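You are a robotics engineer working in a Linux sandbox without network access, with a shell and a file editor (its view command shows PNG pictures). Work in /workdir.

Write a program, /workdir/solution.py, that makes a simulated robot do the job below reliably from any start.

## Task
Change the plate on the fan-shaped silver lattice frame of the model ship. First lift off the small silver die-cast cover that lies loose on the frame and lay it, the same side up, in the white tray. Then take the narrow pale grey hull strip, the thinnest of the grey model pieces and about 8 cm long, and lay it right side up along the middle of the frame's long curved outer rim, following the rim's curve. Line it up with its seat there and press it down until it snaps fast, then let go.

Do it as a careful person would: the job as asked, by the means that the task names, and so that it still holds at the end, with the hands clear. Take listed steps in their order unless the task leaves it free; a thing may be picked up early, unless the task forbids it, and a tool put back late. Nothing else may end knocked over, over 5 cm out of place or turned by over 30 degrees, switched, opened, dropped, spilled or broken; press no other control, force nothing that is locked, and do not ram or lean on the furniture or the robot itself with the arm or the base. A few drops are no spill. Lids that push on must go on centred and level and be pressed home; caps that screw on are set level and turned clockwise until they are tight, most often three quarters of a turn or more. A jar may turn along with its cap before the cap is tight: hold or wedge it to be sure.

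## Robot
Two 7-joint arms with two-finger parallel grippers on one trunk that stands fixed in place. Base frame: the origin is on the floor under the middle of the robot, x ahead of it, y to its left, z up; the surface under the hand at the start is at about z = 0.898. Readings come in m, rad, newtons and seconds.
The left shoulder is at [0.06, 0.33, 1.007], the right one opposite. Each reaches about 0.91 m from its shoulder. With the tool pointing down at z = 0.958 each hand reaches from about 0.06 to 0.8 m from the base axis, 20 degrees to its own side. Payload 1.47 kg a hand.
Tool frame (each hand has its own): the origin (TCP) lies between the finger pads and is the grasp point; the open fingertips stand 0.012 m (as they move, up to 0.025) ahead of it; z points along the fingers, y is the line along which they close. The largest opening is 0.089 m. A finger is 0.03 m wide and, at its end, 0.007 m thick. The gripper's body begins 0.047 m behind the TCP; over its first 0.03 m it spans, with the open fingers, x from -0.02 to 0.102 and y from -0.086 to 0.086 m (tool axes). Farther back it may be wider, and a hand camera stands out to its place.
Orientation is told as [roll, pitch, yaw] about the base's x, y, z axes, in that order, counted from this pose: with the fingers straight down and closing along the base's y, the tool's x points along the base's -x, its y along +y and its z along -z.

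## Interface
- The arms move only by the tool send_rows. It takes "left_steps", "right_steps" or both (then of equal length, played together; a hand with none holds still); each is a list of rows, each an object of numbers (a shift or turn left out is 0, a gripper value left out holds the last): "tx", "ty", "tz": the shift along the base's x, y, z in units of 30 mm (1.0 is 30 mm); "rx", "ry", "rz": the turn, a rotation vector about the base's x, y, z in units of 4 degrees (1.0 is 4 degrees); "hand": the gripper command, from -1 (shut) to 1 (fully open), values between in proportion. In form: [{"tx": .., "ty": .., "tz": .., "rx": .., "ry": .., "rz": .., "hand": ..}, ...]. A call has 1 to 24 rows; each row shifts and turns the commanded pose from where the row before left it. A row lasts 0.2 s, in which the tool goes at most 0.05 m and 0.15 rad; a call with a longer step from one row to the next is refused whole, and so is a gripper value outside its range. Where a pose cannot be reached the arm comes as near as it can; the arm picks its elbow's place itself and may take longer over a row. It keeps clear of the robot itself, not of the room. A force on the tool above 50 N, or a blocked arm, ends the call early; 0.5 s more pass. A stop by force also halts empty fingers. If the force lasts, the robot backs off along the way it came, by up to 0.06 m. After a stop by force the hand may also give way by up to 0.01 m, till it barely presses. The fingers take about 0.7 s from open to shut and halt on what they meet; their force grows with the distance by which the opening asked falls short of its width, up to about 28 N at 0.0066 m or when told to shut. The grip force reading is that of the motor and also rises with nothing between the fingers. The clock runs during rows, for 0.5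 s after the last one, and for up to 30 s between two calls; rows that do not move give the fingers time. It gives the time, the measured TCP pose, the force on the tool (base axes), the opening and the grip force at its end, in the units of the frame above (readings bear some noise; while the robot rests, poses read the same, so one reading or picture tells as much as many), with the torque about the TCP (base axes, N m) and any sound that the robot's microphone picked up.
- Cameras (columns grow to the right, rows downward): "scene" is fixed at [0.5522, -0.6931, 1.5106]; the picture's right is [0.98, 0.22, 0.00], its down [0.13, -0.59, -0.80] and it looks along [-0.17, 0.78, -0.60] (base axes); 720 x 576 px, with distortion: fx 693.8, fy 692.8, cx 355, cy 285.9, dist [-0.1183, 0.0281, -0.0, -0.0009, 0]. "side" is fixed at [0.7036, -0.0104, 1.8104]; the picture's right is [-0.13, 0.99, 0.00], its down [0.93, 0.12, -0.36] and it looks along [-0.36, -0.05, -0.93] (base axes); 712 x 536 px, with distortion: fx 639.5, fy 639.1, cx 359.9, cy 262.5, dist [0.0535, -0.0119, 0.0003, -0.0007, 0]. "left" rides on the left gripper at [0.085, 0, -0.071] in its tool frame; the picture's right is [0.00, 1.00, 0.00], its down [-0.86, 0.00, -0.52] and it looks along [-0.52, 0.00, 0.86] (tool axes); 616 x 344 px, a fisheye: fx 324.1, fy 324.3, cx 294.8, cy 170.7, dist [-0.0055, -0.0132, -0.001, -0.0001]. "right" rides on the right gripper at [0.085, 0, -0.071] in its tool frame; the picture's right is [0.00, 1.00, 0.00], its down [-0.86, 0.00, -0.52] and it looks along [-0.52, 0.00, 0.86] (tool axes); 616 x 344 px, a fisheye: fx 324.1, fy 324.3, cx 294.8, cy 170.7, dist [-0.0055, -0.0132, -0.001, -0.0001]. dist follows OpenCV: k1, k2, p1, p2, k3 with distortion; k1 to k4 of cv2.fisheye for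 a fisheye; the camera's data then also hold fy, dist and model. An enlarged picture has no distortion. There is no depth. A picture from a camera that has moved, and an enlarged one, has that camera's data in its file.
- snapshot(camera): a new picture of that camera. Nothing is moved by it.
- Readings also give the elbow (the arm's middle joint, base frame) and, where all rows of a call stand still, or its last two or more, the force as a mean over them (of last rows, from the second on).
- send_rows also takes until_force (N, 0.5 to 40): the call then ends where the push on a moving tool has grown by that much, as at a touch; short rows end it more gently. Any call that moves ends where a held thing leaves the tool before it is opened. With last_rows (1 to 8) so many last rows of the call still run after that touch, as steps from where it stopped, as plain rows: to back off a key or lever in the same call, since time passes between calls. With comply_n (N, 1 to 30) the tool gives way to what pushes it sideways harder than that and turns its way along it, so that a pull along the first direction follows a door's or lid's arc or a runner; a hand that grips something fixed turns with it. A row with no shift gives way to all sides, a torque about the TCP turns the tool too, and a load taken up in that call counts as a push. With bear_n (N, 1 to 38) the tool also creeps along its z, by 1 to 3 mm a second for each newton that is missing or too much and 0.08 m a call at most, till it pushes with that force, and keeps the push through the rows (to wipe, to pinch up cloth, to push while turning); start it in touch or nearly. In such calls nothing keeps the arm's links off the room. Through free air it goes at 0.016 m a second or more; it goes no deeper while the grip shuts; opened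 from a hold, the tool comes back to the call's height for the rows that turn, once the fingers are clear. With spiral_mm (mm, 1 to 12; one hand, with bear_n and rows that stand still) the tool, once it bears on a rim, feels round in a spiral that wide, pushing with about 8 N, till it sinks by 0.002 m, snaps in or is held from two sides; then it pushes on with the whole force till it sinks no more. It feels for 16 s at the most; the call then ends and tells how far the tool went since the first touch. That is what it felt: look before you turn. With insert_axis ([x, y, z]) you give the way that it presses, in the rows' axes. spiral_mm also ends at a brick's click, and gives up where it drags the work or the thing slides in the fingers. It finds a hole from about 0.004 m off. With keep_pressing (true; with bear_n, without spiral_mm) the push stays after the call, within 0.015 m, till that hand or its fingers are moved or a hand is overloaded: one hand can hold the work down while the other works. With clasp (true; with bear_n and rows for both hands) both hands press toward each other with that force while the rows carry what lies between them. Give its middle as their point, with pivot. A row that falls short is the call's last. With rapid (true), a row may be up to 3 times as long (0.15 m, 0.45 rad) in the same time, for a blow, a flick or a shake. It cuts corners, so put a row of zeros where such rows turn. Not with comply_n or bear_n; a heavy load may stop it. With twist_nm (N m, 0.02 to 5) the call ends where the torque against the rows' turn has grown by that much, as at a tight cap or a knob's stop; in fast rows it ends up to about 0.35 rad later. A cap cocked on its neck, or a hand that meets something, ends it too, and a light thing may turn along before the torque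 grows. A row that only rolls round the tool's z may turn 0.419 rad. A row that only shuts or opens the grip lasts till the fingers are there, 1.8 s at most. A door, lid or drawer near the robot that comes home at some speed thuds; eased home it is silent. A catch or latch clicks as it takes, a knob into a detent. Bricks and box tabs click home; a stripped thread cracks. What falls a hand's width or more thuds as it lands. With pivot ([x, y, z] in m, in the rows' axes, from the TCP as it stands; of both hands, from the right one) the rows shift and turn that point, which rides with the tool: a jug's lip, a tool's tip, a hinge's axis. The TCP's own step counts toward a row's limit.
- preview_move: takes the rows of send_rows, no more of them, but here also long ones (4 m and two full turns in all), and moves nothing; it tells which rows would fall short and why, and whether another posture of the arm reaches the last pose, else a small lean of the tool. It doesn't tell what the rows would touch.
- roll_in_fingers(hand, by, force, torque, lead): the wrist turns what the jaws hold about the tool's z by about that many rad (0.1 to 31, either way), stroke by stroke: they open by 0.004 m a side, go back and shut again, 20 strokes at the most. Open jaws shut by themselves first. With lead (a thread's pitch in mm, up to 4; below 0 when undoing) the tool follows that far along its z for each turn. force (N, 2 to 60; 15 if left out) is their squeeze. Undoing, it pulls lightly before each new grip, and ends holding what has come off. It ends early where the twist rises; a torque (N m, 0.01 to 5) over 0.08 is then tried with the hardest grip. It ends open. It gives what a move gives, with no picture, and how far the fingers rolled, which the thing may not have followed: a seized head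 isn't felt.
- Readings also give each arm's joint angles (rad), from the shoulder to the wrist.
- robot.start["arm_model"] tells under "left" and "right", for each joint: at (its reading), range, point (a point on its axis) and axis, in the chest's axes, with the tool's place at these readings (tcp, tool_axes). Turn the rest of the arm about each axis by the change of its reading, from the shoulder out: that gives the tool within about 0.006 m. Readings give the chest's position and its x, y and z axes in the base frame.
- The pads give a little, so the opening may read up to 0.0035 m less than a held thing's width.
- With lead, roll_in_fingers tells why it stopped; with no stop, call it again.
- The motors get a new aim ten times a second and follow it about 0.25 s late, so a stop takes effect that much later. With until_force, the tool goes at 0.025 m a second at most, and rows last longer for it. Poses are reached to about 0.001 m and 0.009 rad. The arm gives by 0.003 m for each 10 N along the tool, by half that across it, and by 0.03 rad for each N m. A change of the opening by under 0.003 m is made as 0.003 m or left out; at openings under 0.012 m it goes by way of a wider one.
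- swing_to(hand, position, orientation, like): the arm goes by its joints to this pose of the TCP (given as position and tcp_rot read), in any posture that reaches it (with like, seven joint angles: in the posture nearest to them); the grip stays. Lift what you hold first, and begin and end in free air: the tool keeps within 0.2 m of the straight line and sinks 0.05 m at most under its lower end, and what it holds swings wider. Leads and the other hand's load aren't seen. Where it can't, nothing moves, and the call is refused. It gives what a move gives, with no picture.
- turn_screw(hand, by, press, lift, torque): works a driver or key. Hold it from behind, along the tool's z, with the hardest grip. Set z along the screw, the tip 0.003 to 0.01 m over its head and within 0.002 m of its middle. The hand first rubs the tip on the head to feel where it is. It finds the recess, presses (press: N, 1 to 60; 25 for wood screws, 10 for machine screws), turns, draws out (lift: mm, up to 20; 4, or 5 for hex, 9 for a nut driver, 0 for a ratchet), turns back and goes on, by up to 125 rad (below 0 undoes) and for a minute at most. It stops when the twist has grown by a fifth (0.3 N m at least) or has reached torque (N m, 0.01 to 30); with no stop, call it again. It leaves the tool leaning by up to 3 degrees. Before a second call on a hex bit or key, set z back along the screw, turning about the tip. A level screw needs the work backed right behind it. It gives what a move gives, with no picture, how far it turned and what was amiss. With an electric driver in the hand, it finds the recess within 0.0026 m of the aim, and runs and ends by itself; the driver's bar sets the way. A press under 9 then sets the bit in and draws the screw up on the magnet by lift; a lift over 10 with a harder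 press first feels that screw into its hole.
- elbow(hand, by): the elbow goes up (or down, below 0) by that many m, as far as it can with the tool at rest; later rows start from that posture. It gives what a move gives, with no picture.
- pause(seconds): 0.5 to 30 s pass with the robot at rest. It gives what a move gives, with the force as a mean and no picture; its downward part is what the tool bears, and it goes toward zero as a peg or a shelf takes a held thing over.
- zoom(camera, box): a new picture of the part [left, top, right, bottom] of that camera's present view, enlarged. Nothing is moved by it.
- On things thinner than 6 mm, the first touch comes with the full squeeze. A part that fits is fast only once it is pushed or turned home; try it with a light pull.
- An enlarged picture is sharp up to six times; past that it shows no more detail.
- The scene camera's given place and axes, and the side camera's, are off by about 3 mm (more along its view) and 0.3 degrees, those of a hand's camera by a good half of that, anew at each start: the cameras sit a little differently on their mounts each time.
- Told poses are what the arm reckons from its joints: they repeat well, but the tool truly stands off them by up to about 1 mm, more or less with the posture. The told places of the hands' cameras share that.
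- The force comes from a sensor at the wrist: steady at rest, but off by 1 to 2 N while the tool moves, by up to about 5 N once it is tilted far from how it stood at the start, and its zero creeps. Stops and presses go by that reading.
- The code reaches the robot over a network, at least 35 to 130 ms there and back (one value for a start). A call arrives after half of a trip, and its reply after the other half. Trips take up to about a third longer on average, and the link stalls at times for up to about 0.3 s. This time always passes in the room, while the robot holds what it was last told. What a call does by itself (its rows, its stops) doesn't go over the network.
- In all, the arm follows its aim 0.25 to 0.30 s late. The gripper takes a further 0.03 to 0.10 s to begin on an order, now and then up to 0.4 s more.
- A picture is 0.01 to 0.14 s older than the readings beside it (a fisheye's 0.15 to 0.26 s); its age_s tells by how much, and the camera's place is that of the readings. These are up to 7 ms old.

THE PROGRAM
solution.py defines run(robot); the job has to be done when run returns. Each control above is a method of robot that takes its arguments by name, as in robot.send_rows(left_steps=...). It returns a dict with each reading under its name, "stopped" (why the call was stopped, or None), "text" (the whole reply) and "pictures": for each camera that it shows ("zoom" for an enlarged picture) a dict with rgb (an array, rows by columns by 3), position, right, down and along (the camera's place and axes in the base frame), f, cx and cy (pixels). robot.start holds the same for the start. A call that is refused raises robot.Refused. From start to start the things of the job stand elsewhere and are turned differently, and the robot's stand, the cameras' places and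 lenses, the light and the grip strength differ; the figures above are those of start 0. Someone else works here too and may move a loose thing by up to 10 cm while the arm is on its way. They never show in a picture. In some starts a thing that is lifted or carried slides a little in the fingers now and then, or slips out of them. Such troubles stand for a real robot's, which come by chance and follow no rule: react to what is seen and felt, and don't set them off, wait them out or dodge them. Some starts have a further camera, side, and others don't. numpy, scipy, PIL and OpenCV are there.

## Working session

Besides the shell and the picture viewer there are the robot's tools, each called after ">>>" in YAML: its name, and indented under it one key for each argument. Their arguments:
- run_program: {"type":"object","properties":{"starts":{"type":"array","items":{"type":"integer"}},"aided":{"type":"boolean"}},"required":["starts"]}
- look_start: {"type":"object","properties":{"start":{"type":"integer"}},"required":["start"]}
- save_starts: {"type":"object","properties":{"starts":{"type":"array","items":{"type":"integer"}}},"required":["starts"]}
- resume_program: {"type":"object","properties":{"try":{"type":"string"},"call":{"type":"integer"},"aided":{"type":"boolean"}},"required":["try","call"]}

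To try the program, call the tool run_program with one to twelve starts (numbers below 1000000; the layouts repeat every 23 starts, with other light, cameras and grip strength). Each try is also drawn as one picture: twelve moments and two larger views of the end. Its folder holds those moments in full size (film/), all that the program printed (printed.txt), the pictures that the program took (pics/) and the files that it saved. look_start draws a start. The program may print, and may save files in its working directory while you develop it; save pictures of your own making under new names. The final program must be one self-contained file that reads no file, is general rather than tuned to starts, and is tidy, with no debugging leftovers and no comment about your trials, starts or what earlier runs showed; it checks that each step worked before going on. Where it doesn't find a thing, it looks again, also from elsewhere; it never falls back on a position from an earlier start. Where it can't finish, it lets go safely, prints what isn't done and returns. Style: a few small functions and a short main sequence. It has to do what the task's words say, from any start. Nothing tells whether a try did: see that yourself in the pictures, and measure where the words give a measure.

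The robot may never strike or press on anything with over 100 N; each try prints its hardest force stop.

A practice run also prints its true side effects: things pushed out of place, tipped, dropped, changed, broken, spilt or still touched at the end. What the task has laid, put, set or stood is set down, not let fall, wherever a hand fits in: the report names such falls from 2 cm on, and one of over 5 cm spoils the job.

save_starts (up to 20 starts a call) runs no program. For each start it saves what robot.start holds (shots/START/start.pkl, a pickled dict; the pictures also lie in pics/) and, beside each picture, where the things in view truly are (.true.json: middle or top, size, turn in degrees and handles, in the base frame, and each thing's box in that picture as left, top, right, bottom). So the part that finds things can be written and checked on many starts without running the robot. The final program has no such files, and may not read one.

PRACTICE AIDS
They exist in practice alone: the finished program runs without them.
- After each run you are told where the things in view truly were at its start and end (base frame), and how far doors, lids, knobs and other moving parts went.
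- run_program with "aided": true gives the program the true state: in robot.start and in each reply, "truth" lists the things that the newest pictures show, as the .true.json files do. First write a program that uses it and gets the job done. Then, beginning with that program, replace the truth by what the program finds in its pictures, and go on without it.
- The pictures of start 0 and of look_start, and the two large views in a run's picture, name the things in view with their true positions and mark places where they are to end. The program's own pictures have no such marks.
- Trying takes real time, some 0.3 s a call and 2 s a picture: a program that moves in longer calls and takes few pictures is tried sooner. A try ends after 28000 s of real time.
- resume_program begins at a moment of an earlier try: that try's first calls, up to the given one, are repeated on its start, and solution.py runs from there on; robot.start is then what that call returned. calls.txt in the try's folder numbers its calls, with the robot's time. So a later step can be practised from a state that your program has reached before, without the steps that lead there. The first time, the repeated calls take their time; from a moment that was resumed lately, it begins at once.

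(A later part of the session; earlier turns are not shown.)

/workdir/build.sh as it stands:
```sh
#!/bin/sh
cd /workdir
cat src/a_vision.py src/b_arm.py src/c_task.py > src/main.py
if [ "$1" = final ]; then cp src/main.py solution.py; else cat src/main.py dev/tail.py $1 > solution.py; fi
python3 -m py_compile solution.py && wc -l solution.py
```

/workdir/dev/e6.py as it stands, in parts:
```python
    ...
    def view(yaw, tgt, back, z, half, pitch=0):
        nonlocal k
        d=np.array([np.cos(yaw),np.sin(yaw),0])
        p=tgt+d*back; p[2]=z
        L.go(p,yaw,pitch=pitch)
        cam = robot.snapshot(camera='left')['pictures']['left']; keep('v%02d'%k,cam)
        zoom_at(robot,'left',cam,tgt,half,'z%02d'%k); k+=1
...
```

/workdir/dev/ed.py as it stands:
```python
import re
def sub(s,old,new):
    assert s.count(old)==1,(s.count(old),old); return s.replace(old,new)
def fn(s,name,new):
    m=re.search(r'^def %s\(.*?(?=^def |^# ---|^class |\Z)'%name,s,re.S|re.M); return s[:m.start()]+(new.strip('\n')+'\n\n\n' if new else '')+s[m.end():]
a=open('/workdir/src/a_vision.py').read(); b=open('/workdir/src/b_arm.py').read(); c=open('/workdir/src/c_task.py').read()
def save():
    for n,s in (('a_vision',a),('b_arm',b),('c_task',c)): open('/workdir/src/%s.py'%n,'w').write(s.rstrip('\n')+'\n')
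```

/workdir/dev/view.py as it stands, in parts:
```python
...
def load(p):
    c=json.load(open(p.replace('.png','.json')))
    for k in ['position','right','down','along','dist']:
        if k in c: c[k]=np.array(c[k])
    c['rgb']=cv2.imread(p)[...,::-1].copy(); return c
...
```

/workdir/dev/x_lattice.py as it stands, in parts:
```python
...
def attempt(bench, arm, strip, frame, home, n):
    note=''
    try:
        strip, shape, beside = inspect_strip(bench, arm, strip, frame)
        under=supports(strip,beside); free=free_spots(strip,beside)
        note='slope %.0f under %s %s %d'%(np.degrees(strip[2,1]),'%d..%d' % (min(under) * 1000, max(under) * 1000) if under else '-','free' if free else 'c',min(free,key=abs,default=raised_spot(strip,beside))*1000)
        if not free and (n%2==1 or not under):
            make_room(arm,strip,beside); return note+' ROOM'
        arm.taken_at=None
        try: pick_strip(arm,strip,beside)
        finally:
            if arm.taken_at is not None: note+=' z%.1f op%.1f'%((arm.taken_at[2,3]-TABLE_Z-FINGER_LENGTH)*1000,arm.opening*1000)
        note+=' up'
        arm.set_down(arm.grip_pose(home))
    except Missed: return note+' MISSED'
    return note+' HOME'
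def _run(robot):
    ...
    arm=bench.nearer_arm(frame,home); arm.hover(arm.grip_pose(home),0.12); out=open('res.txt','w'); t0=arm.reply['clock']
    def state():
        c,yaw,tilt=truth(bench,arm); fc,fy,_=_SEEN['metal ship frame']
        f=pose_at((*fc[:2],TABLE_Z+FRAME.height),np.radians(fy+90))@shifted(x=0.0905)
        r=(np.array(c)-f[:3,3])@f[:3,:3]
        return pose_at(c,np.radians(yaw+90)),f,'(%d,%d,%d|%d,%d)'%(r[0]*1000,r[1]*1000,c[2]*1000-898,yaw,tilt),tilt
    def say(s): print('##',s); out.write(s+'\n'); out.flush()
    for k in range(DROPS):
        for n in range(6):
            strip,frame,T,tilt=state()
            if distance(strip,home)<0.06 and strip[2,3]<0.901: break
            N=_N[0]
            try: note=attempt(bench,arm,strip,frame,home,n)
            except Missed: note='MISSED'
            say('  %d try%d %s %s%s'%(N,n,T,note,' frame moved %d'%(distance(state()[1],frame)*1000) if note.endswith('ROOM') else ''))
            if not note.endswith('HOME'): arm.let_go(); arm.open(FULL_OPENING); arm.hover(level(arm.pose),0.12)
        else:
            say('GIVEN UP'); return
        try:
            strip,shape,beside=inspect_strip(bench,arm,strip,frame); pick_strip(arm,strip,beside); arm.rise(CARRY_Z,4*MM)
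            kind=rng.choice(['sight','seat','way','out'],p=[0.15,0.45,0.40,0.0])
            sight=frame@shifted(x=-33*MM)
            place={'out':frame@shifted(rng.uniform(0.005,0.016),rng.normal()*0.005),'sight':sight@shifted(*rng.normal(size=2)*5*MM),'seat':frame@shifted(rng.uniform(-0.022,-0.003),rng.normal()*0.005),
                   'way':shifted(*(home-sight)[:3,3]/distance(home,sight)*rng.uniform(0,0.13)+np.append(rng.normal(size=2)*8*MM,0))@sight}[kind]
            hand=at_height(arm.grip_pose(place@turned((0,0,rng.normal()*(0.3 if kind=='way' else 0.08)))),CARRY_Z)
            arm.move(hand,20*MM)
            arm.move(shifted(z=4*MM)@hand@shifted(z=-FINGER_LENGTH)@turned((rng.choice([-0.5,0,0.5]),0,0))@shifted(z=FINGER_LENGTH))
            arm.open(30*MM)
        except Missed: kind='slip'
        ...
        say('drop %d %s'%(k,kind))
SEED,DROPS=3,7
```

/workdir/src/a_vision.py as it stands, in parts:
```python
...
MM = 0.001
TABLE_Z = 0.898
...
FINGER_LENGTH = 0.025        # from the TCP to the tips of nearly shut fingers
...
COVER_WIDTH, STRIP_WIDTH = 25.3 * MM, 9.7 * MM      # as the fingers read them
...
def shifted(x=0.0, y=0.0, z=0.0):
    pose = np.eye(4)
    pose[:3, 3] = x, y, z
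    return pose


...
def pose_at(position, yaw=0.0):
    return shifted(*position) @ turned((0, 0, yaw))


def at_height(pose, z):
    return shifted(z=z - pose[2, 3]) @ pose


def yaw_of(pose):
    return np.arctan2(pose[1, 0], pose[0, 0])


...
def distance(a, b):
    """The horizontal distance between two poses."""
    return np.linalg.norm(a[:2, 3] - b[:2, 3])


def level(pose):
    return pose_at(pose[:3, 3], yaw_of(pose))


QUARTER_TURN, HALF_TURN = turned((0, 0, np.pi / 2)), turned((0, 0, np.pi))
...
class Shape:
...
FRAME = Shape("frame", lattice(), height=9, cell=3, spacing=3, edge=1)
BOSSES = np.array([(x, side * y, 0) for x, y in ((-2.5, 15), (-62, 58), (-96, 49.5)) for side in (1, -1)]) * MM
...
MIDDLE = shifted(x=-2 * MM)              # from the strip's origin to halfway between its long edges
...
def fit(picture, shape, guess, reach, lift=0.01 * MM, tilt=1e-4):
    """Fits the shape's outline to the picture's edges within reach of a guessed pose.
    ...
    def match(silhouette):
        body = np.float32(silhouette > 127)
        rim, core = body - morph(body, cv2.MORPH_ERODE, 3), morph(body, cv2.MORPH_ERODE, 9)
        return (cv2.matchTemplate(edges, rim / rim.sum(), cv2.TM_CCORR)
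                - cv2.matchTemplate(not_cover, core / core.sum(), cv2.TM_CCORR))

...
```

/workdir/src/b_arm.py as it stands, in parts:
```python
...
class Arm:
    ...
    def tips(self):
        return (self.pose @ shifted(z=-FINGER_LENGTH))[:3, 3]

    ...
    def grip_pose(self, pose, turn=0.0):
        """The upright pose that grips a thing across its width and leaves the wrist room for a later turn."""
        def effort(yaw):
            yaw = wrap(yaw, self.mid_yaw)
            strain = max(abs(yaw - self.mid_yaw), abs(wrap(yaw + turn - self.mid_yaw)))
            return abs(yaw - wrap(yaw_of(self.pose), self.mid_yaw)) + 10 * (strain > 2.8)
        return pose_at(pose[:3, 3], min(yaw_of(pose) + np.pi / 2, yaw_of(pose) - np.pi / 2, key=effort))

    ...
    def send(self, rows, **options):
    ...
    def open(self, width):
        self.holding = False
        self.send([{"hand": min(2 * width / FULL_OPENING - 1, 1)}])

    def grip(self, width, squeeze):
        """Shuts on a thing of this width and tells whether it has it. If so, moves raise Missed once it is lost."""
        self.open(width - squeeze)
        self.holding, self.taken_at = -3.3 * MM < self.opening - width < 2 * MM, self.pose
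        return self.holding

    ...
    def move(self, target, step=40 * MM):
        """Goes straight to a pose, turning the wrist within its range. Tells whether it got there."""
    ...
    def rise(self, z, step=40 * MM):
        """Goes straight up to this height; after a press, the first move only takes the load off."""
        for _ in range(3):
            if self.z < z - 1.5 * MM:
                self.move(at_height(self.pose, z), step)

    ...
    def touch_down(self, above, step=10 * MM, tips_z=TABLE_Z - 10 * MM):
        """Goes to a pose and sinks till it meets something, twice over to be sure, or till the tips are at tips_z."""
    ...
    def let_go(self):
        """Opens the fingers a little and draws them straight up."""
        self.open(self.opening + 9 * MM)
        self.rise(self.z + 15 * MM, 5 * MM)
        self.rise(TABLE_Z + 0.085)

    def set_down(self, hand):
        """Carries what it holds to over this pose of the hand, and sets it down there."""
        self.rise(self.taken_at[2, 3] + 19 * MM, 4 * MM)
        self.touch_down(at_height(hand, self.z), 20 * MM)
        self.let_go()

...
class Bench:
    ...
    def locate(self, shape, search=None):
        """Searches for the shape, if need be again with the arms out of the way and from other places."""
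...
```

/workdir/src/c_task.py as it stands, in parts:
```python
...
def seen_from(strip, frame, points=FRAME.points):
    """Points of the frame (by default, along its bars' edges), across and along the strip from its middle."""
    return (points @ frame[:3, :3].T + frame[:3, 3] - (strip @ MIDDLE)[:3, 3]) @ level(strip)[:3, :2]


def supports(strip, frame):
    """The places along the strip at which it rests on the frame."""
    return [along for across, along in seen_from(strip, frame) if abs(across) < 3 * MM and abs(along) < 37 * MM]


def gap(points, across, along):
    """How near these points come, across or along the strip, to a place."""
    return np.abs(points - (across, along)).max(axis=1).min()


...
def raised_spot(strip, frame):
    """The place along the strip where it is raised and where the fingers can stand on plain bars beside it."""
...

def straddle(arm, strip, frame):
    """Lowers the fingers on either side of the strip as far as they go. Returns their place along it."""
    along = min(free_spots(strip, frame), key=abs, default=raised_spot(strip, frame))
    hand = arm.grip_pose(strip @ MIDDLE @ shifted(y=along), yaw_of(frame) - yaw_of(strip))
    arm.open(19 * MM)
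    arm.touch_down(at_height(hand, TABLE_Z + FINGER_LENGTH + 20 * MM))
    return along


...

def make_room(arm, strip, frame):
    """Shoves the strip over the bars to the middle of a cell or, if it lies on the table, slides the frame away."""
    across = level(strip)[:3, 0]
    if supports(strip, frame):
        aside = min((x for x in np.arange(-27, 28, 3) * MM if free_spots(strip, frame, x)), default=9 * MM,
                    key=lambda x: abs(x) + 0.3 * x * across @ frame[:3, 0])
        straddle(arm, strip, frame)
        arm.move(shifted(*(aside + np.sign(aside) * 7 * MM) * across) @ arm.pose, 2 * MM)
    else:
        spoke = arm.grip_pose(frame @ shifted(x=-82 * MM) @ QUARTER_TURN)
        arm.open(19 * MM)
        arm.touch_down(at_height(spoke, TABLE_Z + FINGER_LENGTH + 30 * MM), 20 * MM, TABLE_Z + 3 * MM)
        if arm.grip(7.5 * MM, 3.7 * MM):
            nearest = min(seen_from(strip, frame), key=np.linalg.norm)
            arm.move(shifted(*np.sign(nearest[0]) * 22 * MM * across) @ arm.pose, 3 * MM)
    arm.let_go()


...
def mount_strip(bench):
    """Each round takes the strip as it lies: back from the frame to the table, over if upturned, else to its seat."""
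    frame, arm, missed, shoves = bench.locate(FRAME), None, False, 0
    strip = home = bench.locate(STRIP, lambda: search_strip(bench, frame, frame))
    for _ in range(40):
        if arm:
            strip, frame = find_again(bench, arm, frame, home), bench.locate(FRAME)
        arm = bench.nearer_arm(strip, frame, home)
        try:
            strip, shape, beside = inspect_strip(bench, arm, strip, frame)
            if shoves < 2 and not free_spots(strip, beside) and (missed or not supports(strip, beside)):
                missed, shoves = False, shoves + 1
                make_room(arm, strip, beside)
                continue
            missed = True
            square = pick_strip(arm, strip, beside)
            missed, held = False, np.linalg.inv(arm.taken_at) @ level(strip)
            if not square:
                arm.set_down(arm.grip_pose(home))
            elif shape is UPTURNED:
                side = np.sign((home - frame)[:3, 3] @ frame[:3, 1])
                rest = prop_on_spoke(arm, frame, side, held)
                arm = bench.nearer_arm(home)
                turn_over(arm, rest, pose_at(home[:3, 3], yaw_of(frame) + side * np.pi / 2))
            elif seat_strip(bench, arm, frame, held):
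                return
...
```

>>> resume_program:
  try: "089_start5"
  call: 178
  aided: true

```text
start 5: the program ran to its end; ended at 462 s after 138 calls; force stops 1, the hardest at 50 N; side effects: none; picture: runs/091_start5/film.png
truly, at the start (base frame, m): die-cast hull cover middle [0.496, -0.051, 0.912], turned -90.0 degrees; parts tray top [0.67, 0.0, 0.903], turned -90.0 degrees; metal ship frame middle [0.465, -0.05, 0.903], turned -90.0 degrees; narrow hull strip middle [0.399, 0.198, 0.899], turned -90.0 degrees; strip of black tape middle [0.599, -0.161, 0.9], turned -90.0 degrees; tweezers middle [0.646, 0.13, 0.905], turned -21.0 degrees; tweezers leg middle [0.641, 0.138, 0.905], turned to -0.0 degrees (shut 0.0, open 5.0); nipper handle middle [0.661, -0.177, 0.904], turned to -0.0 degrees (shut 0.0, open 16.0); phone middle [0.645, 0.293, 0.906], turned -96.0 degrees; computer mouse middle [0.661, -0.287, 0.918], turned -78.0 degrees; parts tray middle [0.67, 0.0, 0.91], turned -90.0 degrees
truly, at the end (base frame, m): die-cast hull cover middle [0.669, 0.0, 0.909], turned 89.0 degrees; parts tray top [0.67, 0.0, 0.903], turned -90.0 degrees; metal ship frame middle [0.465, -0.048, 0.903], turned -91.0 degrees; model holder stand middle [0.61, -0.442, 0.93], turned -90.0 degrees; pipette middle [0.593, 0.508, 0.905], turned 8.0 degrees; bridge deck middle [0.398, 0.713, 0.907], turned -90.0 degrees; black pigment tub middle [0.584, -0.589, 0.922], turned -90.0 degrees; cable clip middle [0.607, 0.405, 0.906], turned -62.0 degrees; white charging plug middle [0.577, 0.569, 0.9], turned 180.0 degrees; work light key middle [0.623, 0.543, 0.936], slid to -0.0 (shut 0.0, open 0.001); mixing cup middle [0.631,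 0.49, 0.92], turned -50.0 degrees; hand drill grip middle [0.647, -0.441, 0.914], turned -86.0 degrees; pocket work light middle [0.643, 0.538, 0.915], turned -90.0 degrees; lamp remote key middle [0.663, 0.443, 0.922], slid to -0.0 (shut 0.0, open 0.001); work light dimmer key middle [0.667, 0.543, 0.936], slid to -0.0 (shut 0.0, open 0.001); pink sanding stick middle [0.651, -0.385, 0.902], turned -28.0 degrees
truly, parts that move: tweezers leg turns from 0 (shut) to 5 (open) degrees: -0 at the start, -0 to -0 on the way, -0 at the end; nipper handle turns from 0 (shut) to 16 (open) degrees: -0 at the start, -0 to -0 on the way, -0 at the end; port frame screw turns from 0 (shut) to 3240 (open) degrees: 0 at the start, 0 to 0 on the way, 0 at the end; starboard frame screw turns from 0 (shut) to 3240 (open) degrees: 0 at the start, 0 to 0 on the way, 0 at the end; starboard screw shank slides from 0 (shut) to 4 (open) mm: 0 at the start, 0 to 0 on the way, 0 at the end; remote number 9 key slides from 0 (shut) to 1 (open) mm: -0 at the start, -0 to -0 on the way, -0 at the end; remote number 8 key slides from 0 (shut) to 1 (open) mm: -0 at the start, -0 to -0 on the way, -0 at the end; remote number 7 key slides from 0 (shut) to 1 (open) mm: -0 at the start, -0 to -0 on the way, -0 at the end
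slips 0 short 0
```

```bash
cd /workdir && python3 dev/rounds.py 091_start5; grep -vE "snapshot|zoom|find" runs/091_start5/log.txt | cut -c1-130 | head -50; grep -n "^27[0-9]\|^28[0-9]" runs/089_start3/log.txt | cut -c1-100 | tail -12
```

```text
091_start5 
56 L (541,-57,9|-97,166) z11 op8.9 14s 
78 L (398,182,1|-94,178) z-0 op9.2 13s 
93 LP (436,32,10|112,177) z5 op7.9 10s 
113 L (397,185,1|-95,0) z-0 op9.6 12s snap 
end (551,-52,11|-91,0)
      TRUE die-cast hull cover ([0.669, 0.0, 0.909], 89.0, 0)
      TRUE parts tray ([0.67, 0.0], -90.0)
      TRUE metal ship frame ([0.467, -0.051, 0.903], -90.0, 0)
      TRUE narrow hull strip ([0.547, -0.057, 0.908], -96.0, 177)
  4 260.3 L send<open n=1  p=[549.5, -43.2, 1020.1] rot=[-0.5, 0.1, 86.7] F=[1.0, 0.0, 0.2] op=88.8 g=0  
  5 261.5 L send<follow n=3  p=[549.4, -43.3, 1035.7] rot=[-0.5, 0.1, 86.7] F=[1.0, 0.4, 0.0] op=88.8 g=0  
  6 262.4 L send<open n=1  p=[549.4, -43.4, 1035.7] rot=[-0.5, 0.1, 86.7] F=[0.9, 0.2, 0.3] op=88.8 g=0  
  7 263.4 L send<follow n=1  p=[549.1, -43.8, 1018.0] rot=[0.2, 0.1, 86.7] F=[0.9, 0.2, 0.1] op=88.8 g=0  
 12 271.4 L send<open n=1  p=[549.2, -43.8, 1018.0] rot=[0.2, 0.1, 86.7] F=[0.8, 0.2, 0.0] op=24.1 g=0  
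 13 272.5 L send<follow n=2  p=[538.8, -47.5, 956.3] rot=[0.0, -0.3, 82.4] F=[1.0, 0.2, 0.4] op=24.1 g=0  
      fit frame (552.7 -54.3 906.3 | 0.00 0.00 -0.21) -> (560.6 -52.7 911.5 | -0.18 -0.03 -0.07) 0.74
 16 274.6 L send<open n=1  p=[538.8, -47.5, 956.0] rot=[0.1, -0.3, 82.5] F=[1.2, 0.2, -0.2] op=18.8 g=0  
 17 275.8 L send<follow n=3  p=[553.0, -29.2, 943.3] rot=[-0.1, 0.2, 83.7] F=[1.2, 0.1, 0.0] op=18.8 g=0  
 18 281.1 L send<touch_down n=24 {'until_force': 2.5} p=[553.5, -29.0, 923.1] rot=[-0.1, 0.1, 83.7] F=[1.0, -0.1, 0.7] op=18.8 g=0
 19 282.4 L send<touch_down n=10 {'until_force': 2.5} p=[553.5, -29.0, 923.1] rot=[-0.1, 0.1, 83.7] F=[0.8, 0.3, 0.7] op=18.8 g=0 
 20 283.2 L send<pick_strip n=1  p=[553.5, -29.0, 923.1] rot=[-0.1, 0.1, 83.7] F=[1.3, 0.0, 2.0] op=18.8 g=0  
 21 284.3 L send<open n=1  p=[553.7, -29.1, 923.0] rot=[-0.2, 0.1, 84.1] F=[1.2, 0.1, 3.0] op=12.5 g=17  
      TRUE metal ship frame ([0.465, -0.048, 0.903], -92.0, 0)
      TRUE narrow hull strip ([0.546, -0.057, 0.908], -108.0, 176)
 22 285.4 L send<open n=1  p=[554.1, -29.0, 923.0] rot=[-0.2, 0.1, 84.1] F=[2.1, 0.3, 2.9] op=21.5 g=0  
 23 286.8 L send<follow n=4  p=[553.2, -29.2, 937.9] rot=[-0.2, 0.1, 84.1] F=[1.0, 0.1, -0.1] op=21.5 g=0  
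 24 288.0 L send<follow n=2  p=[553.2, -29.1, 982.7] rot=[-0.2, 0.1, 84.1] F=[1.2, 0.1, 0.1] op=21.5 g=0  
 25 289.5 L send<open n=1  p=[553.4, -28.9, 982.6] rot=[-0.2, 0.1, 84.1] F=[1.3, 0.0, 0.0] op=88.4 g=0  
 26 290.5 L send<follow n=1  p=[553.0, -28.6, 1018.6] rot=[-0.2, 0.2, 84.2] F=[1.0, 0.1, 0.9] op=88.4 g=0  
 31 297.4 L send<open n=1  p=[552.9, -28.6, 1018.1] rot=[-0.2, 0.1, 84.1] F=[0.7, 0.2, -0.1] op=24.4 g=0  
 32 298.6 L send<follow n=3  p=[539.0, -49.8, 956.3] rot=[0.2, -0.2, 68.3] F=[1.1, 0.3, 0.2] op=24.4 g=0  
      fit frame (550.9 -54.1 906.2 | 0.00 0.00 -1.95) -> (556.7 -53.6 909.5 | -0.02 0.18 -1.92) 0.76
 35 300.8 L send<open n=1  p=[539.0, -49.4, 956.1] rot=[0.2, -0.2, 68.4] F=[1.2, 0.4, 0.3] op=19.5 g=0  
 36 302.0 L send<follow n=3  p=[558.0, -31.0, 942.8] rot=[-0.1, 0.0, 70.9] F=[1.0, 0.0, -0.1] op=19.5 g=0  
 37 305.5 L send<touch_down n=24 {'until_force': 2.5} p=[558.4, -31.1, 932.0] rot=[-0.1, 0.0, 70.9] F=[1.0, 0.0, 0.2] op=19.5 g=0 
      TRUE narrow hull strip ([0.546, -0.057, 0.908], -109.0, 176)
 38 306.8 L send<touch_down n=19 {'until_force': 2.5} p=[558.6, -31.1, 932.0] rot=[-0.1, 0.0, 70.9] F=[0.9, 0.2, 0.4] op=19.5 g=0 
 39 309.1 L send<follow n=8  p=[543.8, -26.0, 933.3] rot=[-0.4, 0.0, 70.9] F=[3.0, 0.1, 2.8] op=20.1 g=1  
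      TRUE metal ship frame ([0.463, -0.048, 0.903], -91.0, 0)
      TRUE narrow hull strip ([0.542, -0.057, 0.907], -97.0, 166)
 40 310.2 L send<open n=1  p=[542.1, -26.2, 932.1] rot=[0.4, 0.2, 70.9] F=[1.1, 0.4, -0.2] op=28.7 g=0  
      TRUE narrow hull strip ([0.542, -0.057, 0.907], -96.0, 166)
 41 311.6 L send<follow n=4  p=[542.5, -26.4, 947.0] rot=[0.3, 0.3, 70.9] F=[1.2, 0.5, 0.1] op=28.7 g=0  
 42 313.3 L send<follow n=1  p=[542.3, -26.2, 981.9] rot=[0.3, 0.2, 70.9] F=[0.9, 0.2, 0.0] op=28.7 g=0  
 47 321.4 L send<open n=1  p=[542.2, -26.2, 982.9] rot=[0.3, 0.2, 70.9] F=[1.0, 0.4, -0.2] op=24.1 g=0  
 48 322.9 L send<follow n=3  p=[534.5, -50.6, 956.2] rot=[-0.2, 0.2, 87.3] F=[0.6, 0.6, 0.0] op=24.1 g=0  
      fit frame (548.8 -53.1 906.4 | 0.00 0.00 -1.39) -> (555.8 -52.4 910.2 | -0.22 0.01 -1.38) 0.69
 51 325.0 L send<open n=1  p=[534.4, -50.5, 956.1] rot=[-0.2, 0.1, 87.2] F=[0.8, 0.4, -0.1] op=18.8 g=0  
 52 326.0 L send<follow n=2  p=[546.3, -41.3, 943.0] rot=[0.2, -0.2, 83.8] F=[1.3, 0.3, 0.0] op=18.8 g=0  
 53 329.2 L send<touch_down n=24 {'until_force': 2.5} p=[546.6, -41.4, 932.4] rot=[0.2, -0.2, 83.8] F=[0.8, 0.2, 0.1] op=18.8 g=0 
 54 330.6 L send<touch_down n=20 {'until_force': 2.5} p=[546.6, -41.5, 932.4] rot=[0.2, -0.2, 83.8] F=[0.7, 0.6, 0.3] op=18.8 g=0 
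 55 331.7 L send<pick_strip n=1  p=[546.6, -41.4, 932.4] rot=[0.2, -0.1, 83.8] F=[0.4, 1.1, 2.4] op=18.8 g=0  
      TRUE narrow hull strip ([0.541, -0.057, 0.907], -97.0, 166)
 56 332.9 L send<open n=1  p=[545.9, -42.6, 933.6] rot=[-0.1, 0.0, 83.6] F=[1.4, -1.1, 3.4] op=8.9 g=20  
      TRUE metal ship frame ([0.465, -0.048, 0.903], -91.0, 0)
430:278 385.9 R send<follow n=9  p=[522.2, 27.8, 932.1] rot=[0.4, -0.1, -82.1] F=[0.2, -0.3, -0.4] o
432:279 387.0 R send<open n=1  p=[522.2, 27.8, 932.0] rot=[0.4, -0.1, -82.6] F=[0.1, -0.4, -0.3] op=
434:280 388.4 R send<follow n=4  p=[522.2, 27.6, 947.1] rot=[0.4, -0.1, -82.6] F=[0.1, -0.5, -0.5] o
435:281 389.4 R send<follow n=1  p=[522.4, 28.0, 983.3] rot=[0.4, 0.0, -82.7] F=[0.3, -0.5, -0.6] op
436:282 snapshot {'camera': 'right'}
438:283 390.5 R send<open n=1  p=[522.0, 28.1, 982.8] rot=[0.4, -0.1, -82.6] F=[0.0, -0.4, -0.5] op=
439:284 392.0 R send<follow n=4  p=[522.0, 28.0, 998.1] rot=[0.4, 0.0, -82.6] F=[0.1, -0.3, -0.4] op
440:285 393.2 R send<open n=1  p=[522.1, 27.9, 997.8] rot=[0.4, 0.0, -82.6] F=[0.1, -0.3, -0.4] op=8
441:286 394.1 R send<follow n=1  p=[521.8, 28.4, 1017.2] rot=[-0.4, 0.0, -82.6] F=[0.1, 0.0, -0.6] o
442:287 snapshot {'camera': 'right'}
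443:288 395.6 R send<open n=1  p=[522.3, 28.0, 1018.0] rot=[-0.4, 0.0, -82.6] F=[0.0, -0.3, -0.4] op
444:289 396.7 R send<follow n=2  p=[516.6, -5.9, 957.2] rot=[0.2, 0.0, -88.6] F=[0.1, -0.6, 0.3] op=
```

```bash
cd /workdir && ls runs/089_start5/pics | head -30; grep -nE "snapshot|zoom" runs/089_start5/log.txt | head -14; head -20 runs/089_start5/calls.txt | cut -c1-150
```

```text
000_left.json
000_left.png
000_right.json
000_right.png
000_scene.json
000_scene.png
000_side.json
000_side.png
007_right.json
007_right.png
010_right.json
010_right.png
023_right.json
023_right.png
033_scene.json
033_scene.png
034_right.json
034_right.png
035_left.json
035_left.png
036_side.json
036_side.png
041_scene.json
041_scene.png
042_right.json
042_right.png
043_left.json
043_left.png
044_side.json
044_side.png
17:  5 snapshot {'camera': 'right'}
22:  8 snapshot {'camera': 'right'}
39: 18 snapshot {'camera': 'right'}
54: 26 snapshot {'camera': 'scene'}
56: 27 snapshot {'camera': 'right'}
58: 28 snapshot {'camera': 'left'}
59: 29 snapshot {'camera': 'side'}
63: 33 snapshot {'camera': 'scene'}
65: 34 snapshot {'camera': 'right'}
67: 35 snapshot {'camera': 'left'}
69: 36 snapshot {'camera': 'side'}
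73: 39 snapshot {'camera': 'left'}
76: 40 snapshot {'camera': 'scene'}
78: 41 snapshot {'camera': 'right'}
1 6.1 s send_rows
2 7.0 s swing_to
3 7.9 s send_rows
4 11.1 s send_rows
5 11.3 s snapshot
6 12.8 s send_rows
7 13.9 s send_rows
8 14.0 s snapshot
9 15.2 s send_rows
10 16.4 s send_rows
11 20.5 s send_rows
12 21.3 s send_rows
13 22.9 s send_rows
14 24.2 s send_rows
15 27.4 s send_rows
16 28.4 s send_rows
17 30.1 s send_rows
18 30.2 s snapshot
19 33.3 s send_rows
20 38.8 s send_rows
```

```bash
cd /workdir && cat > dev/relfit.py <<'EOF'
exec(open('/workdir/dev/view.py').read())
import re,pickle,ast
def dataset(pat):
    D=[]
    for d in sorted(glob.glob(pat)):
        pics=sorted([p for p in glob.glob(d+'/pics/*.png') if not os.path.basename(p).startswith('000')],key=lambda p:int(os.path.basename(p).split('_')[0]))
        k=-1; T={}; snap=zoom=None; prevZ=False; fits=[]
        for l in open(d+'/log.txt'):
            if re.match(r'\s*\d+ snapshot',l): k+=1; snap=pics[k]; fits=[]
            elif re.match(r'\s*\d+ zoom',l): k+=1; zoom=pics[k]; fits=[]
            m=re.match(r'\s+TRUE (metal ship frame|narrow hull strip) (.*)',l)
            if m: T[m[1][0]]=ast.literal_eval(m[2])
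            m=re.match(r'\s+findZ(g?) (strip|UPT) \((\S+) (\S+) (\S+) \| (\S+) (\S+) (\S+)\) (\S+)',l)
            if m: fits.append((float(m[9]),m[1],m[2],[float(m[i]) for i in range(3,9)]))
            if l.startswith('      fit frame') and fits and ('left' in snap or 'right' in snap):
                D.append(dict(snap=snap,zoom=zoom,frame=T['m'],strip=T['n'],fit=max(fits[-2:]))); fits=[]
    return D
if __name__=='__main__':
    D=[d for d in dataset('/workdir/runs/089_*') if d['strip'][0][2]>0.902]
    print(len(D)); R={}
    for d in D:
        pic=load(d['snap']); fc,fy,_=d['frame']
        f=pose_at((*fc[:2],TABLE_Z+FRAME.height),np.radians(fy+90))@shifted(x=0.0905)
        for name,kw in dict(cur=dict(lift=4*MM,tilt=0.005),fix=dict(),mid=dict(lift=0.3*MM)).items():
            p,s=fit(pic,FRAME,f,20*MM,**kw); R.setdefault(name,[]).append((p-f)[:3,3]*1000)
        v=d['fit'][3]; p=pose_at(np.array(v[:3])*MM); p[:3,:3]=Rotation.from_euler('xyz',v[3:],degrees=True).as_matrix()
        R.setdefault('strip',[]).append(((p@MIDDLE)[:3,3]-d['strip'][0])*1000)
    for n,v in R.items(): print(n,np.mean(v,0).round(1),np.std(v,0).round(1), 'rel',(np.array(v)-R['strip']).mean(0).round(1),(np.array(v)-R['strip']).std(0).round(1))
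EOF
python3 dev/relfit.py
```

```text
60
cur [-0.2  1.8 -0.6] [1.9 2.2 2.6] rel [-0.7 -2.7 -3.5] [0.9 2.3 2.1]
fix [0.1 1.  0. ] [2.5 2.4 0. ] rel [-0.3 -3.5 -2.9] [2.1 2.4 2.7]
mid [-0.2  1.7 -0.3] [1.9 2.1 2. ] rel [-0.7 -2.8 -3.2] [1.1 2.3 1.9]
strip [0.4 4.5 2.9] [2.  3.2 2.7] rel [0. 0. 0.] [0. 0. 0.]
```

```bash
cd /workdir && rm -rf src_v9b && cp -r src src_v9b && cat > /tmp/e.py <<'EOF'
exec(open('dev/ed.py').read())
c=fn(c,'free_spots','''
def free_spots(strip, frame):
    """The places along the strip at which the fingers can get down to the table between the bars."""
    bars, room = seen_from(strip, frame), 19.5 * MM if supports(strip, frame) else 26 * MM
    return [along for along in np.arange(-24, 25, 3) * MM if gap(bars, 0, along) > room]
''')
c=fn(c,'raised_spot','''
def grip_spot(strip, frame, tried):
    """Where along the strip to grip it: at the free place nearest to its middle, if there is one.

    Else where it is raised and the fingers can stand on plain bars beside it, but not where they have missed it.
    """
    raised = [along for along in supports(strip, frame) if along * strip[2, 1] > -1 * MM] or [0]

    def under_fingers(points, along, margin):
        offsets = np.abs(np.abs(seen_from(strip, frame, points) - (0, along)) - (13 * MM, 0))
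        return np.all(offsets - margin < (3.5 * MM, 15 * MM), axis=1).any()

    def cost(along):
        faults = (under_fingers(BOSSES, along, 4 * MM), not under_fingers(FRAME.points, along, -1.5 * MM),
                  np.abs(raised - along).min() > 14 * MM, sum(abs(along - old) < 10 * MM for old in tried))
        return abs(along - np.clip(2 * np.median(raised), -27 * MM, 27 * MM)) + np.dot(faults, (30, 40, 40, 35)) * MM

    return min(free_spots(strip, frame), key=abs, default=min(np.arange(-36, 37, 3) * MM, key=cost))
''')
c=fn(c,'straddle','')
c=fn(c,'pick_strip','''
def pick_strip(arm, strip, frame, along):
    """Grips the strip by its long edges and raises it a little. Tells whether it is held level and by its middle."""
    unloaded, hand = arm.load, arm.grip_pose(strip @ MIDDLE @ shifted(y=along), yaw_of(frame) - yaw_of(strip))
    arm.open(19 * MM)
    arm.touch_down(at_height(hand, TABLE_Z + FINGER_LENGTH + 20 * MM))
    arm.send([{"tz": -0.6 * MM / 0.03}])
    if not arm.grip(STRIP_WIDTH, 3.7 * MM):
        raise Missed
    deep = arm.tips[2] < TABLE_Z + 2 * MM and arm.opening > STRIP_WIDTH - 2 * MM
    arm.rise(arm.z + 19 * MM, 4 * MM)
    if arm.load > unloaded + 1.7:       # the frame comes up with it
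        arm.set_down(arm.taken_at)
        raise Missed
    return deep and along == 0 and not supports(strip, frame)
''')
c=fn(c,'make_room','''
def make_room(arm, strip, frame):
    """Takes the frame by its middle spoke and slides it a finger's room away from the strip."""
    away = np.sign(min(seen_from(strip, frame), key=np.linalg.norm)[0]) * level(strip)[:3, 0]
    spoke = arm.grip_pose(frame @ shifted(x=-82 * MM) @ QUARTER_TURN)
    arm.open(19 * MM)
    arm.touch_down(at_height(spoke, TABLE_Z + FINGER_LENGTH + 30 * MM), 20 * MM, TABLE_Z + 3 * MM)
    if arm.grip(7.5 * MM, 3.7 * MM):
        arm.move(shifted(*22 * MM * away) @ arm.pose, 3 * MM)
    arm.let_go()
''')
c=sub(c,'''    frame, arm, missed, shoves = bench.locate(FRAME), None, False, 0
''','''    frame = first_frame = bench.locate(FRAME)
    arm, tried = None, []
''')
c=sub(c,'''            if shoves < 2 and not free_spots(strip, beside) and (missed or not supports(strip, beside)):
                missed, shoves = False, shoves + 1
                make_room(arm, strip, beside)
                continue
            missed = True
            square = pick_strip(arm, strip, beside)
            missed, held = False, np.linalg.inv(arm.taken_at) @ level(strip)
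''','''            if not (free_spots(strip, beside) or supports(strip, beside)) and distance(frame, first_frame) < 26 * MM:
                make_room(arm, strip, beside)
                continue
            tried.append(grip_spot(strip, beside, tried))
            square = pick_strip(arm, strip, beside, tried[-1])
            tried, held = [], np.linalg.inv(arm.taken_at) @ level(strip)
''')
save()
s=open('dev/x_lattice.py').read()
s=sub(s,"min(free,key=abs,default=raised_spot(strip,beside))*1000)","grip_spot(strip,beside,TRIED)*1000)")
s=sub(s,"if not free and (n%2==1 or not under):","if not free and not under:")
s=sub(s,"try: pick_strip(arm,strip,beside)\n","TRIED.append(grip_spot(strip,beside,TRIED))\n        try: pick_strip(arm,strip,beside,TRIED[-1])\n")
s=sub(s,"note+=' up'\n","note+=' up'; TRIED.clear()\n")
s=sub(s,"pick_strip(arm,strip,beside); arm.rise","pick_strip(arm,strip,beside,0.0); TRIED.clear(); arm.rise")
s=sub(s,"for n in range(6):","for n in range(8):")
s=sub(s,"SEED,DROPS=3,7","SEED,DROPS,TRIED=3,8,[]")
s=sub(s,"p=[0.15,0.45,0.40,0.0]","p=[0.1,0.6,0.3,0.0]")
open('dev/x_lattice.py','w').write(s)
EOF
python3 /tmp/e.py && ./build.sh dev/x_lattice.py
```

```text
1018 solution.py
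```

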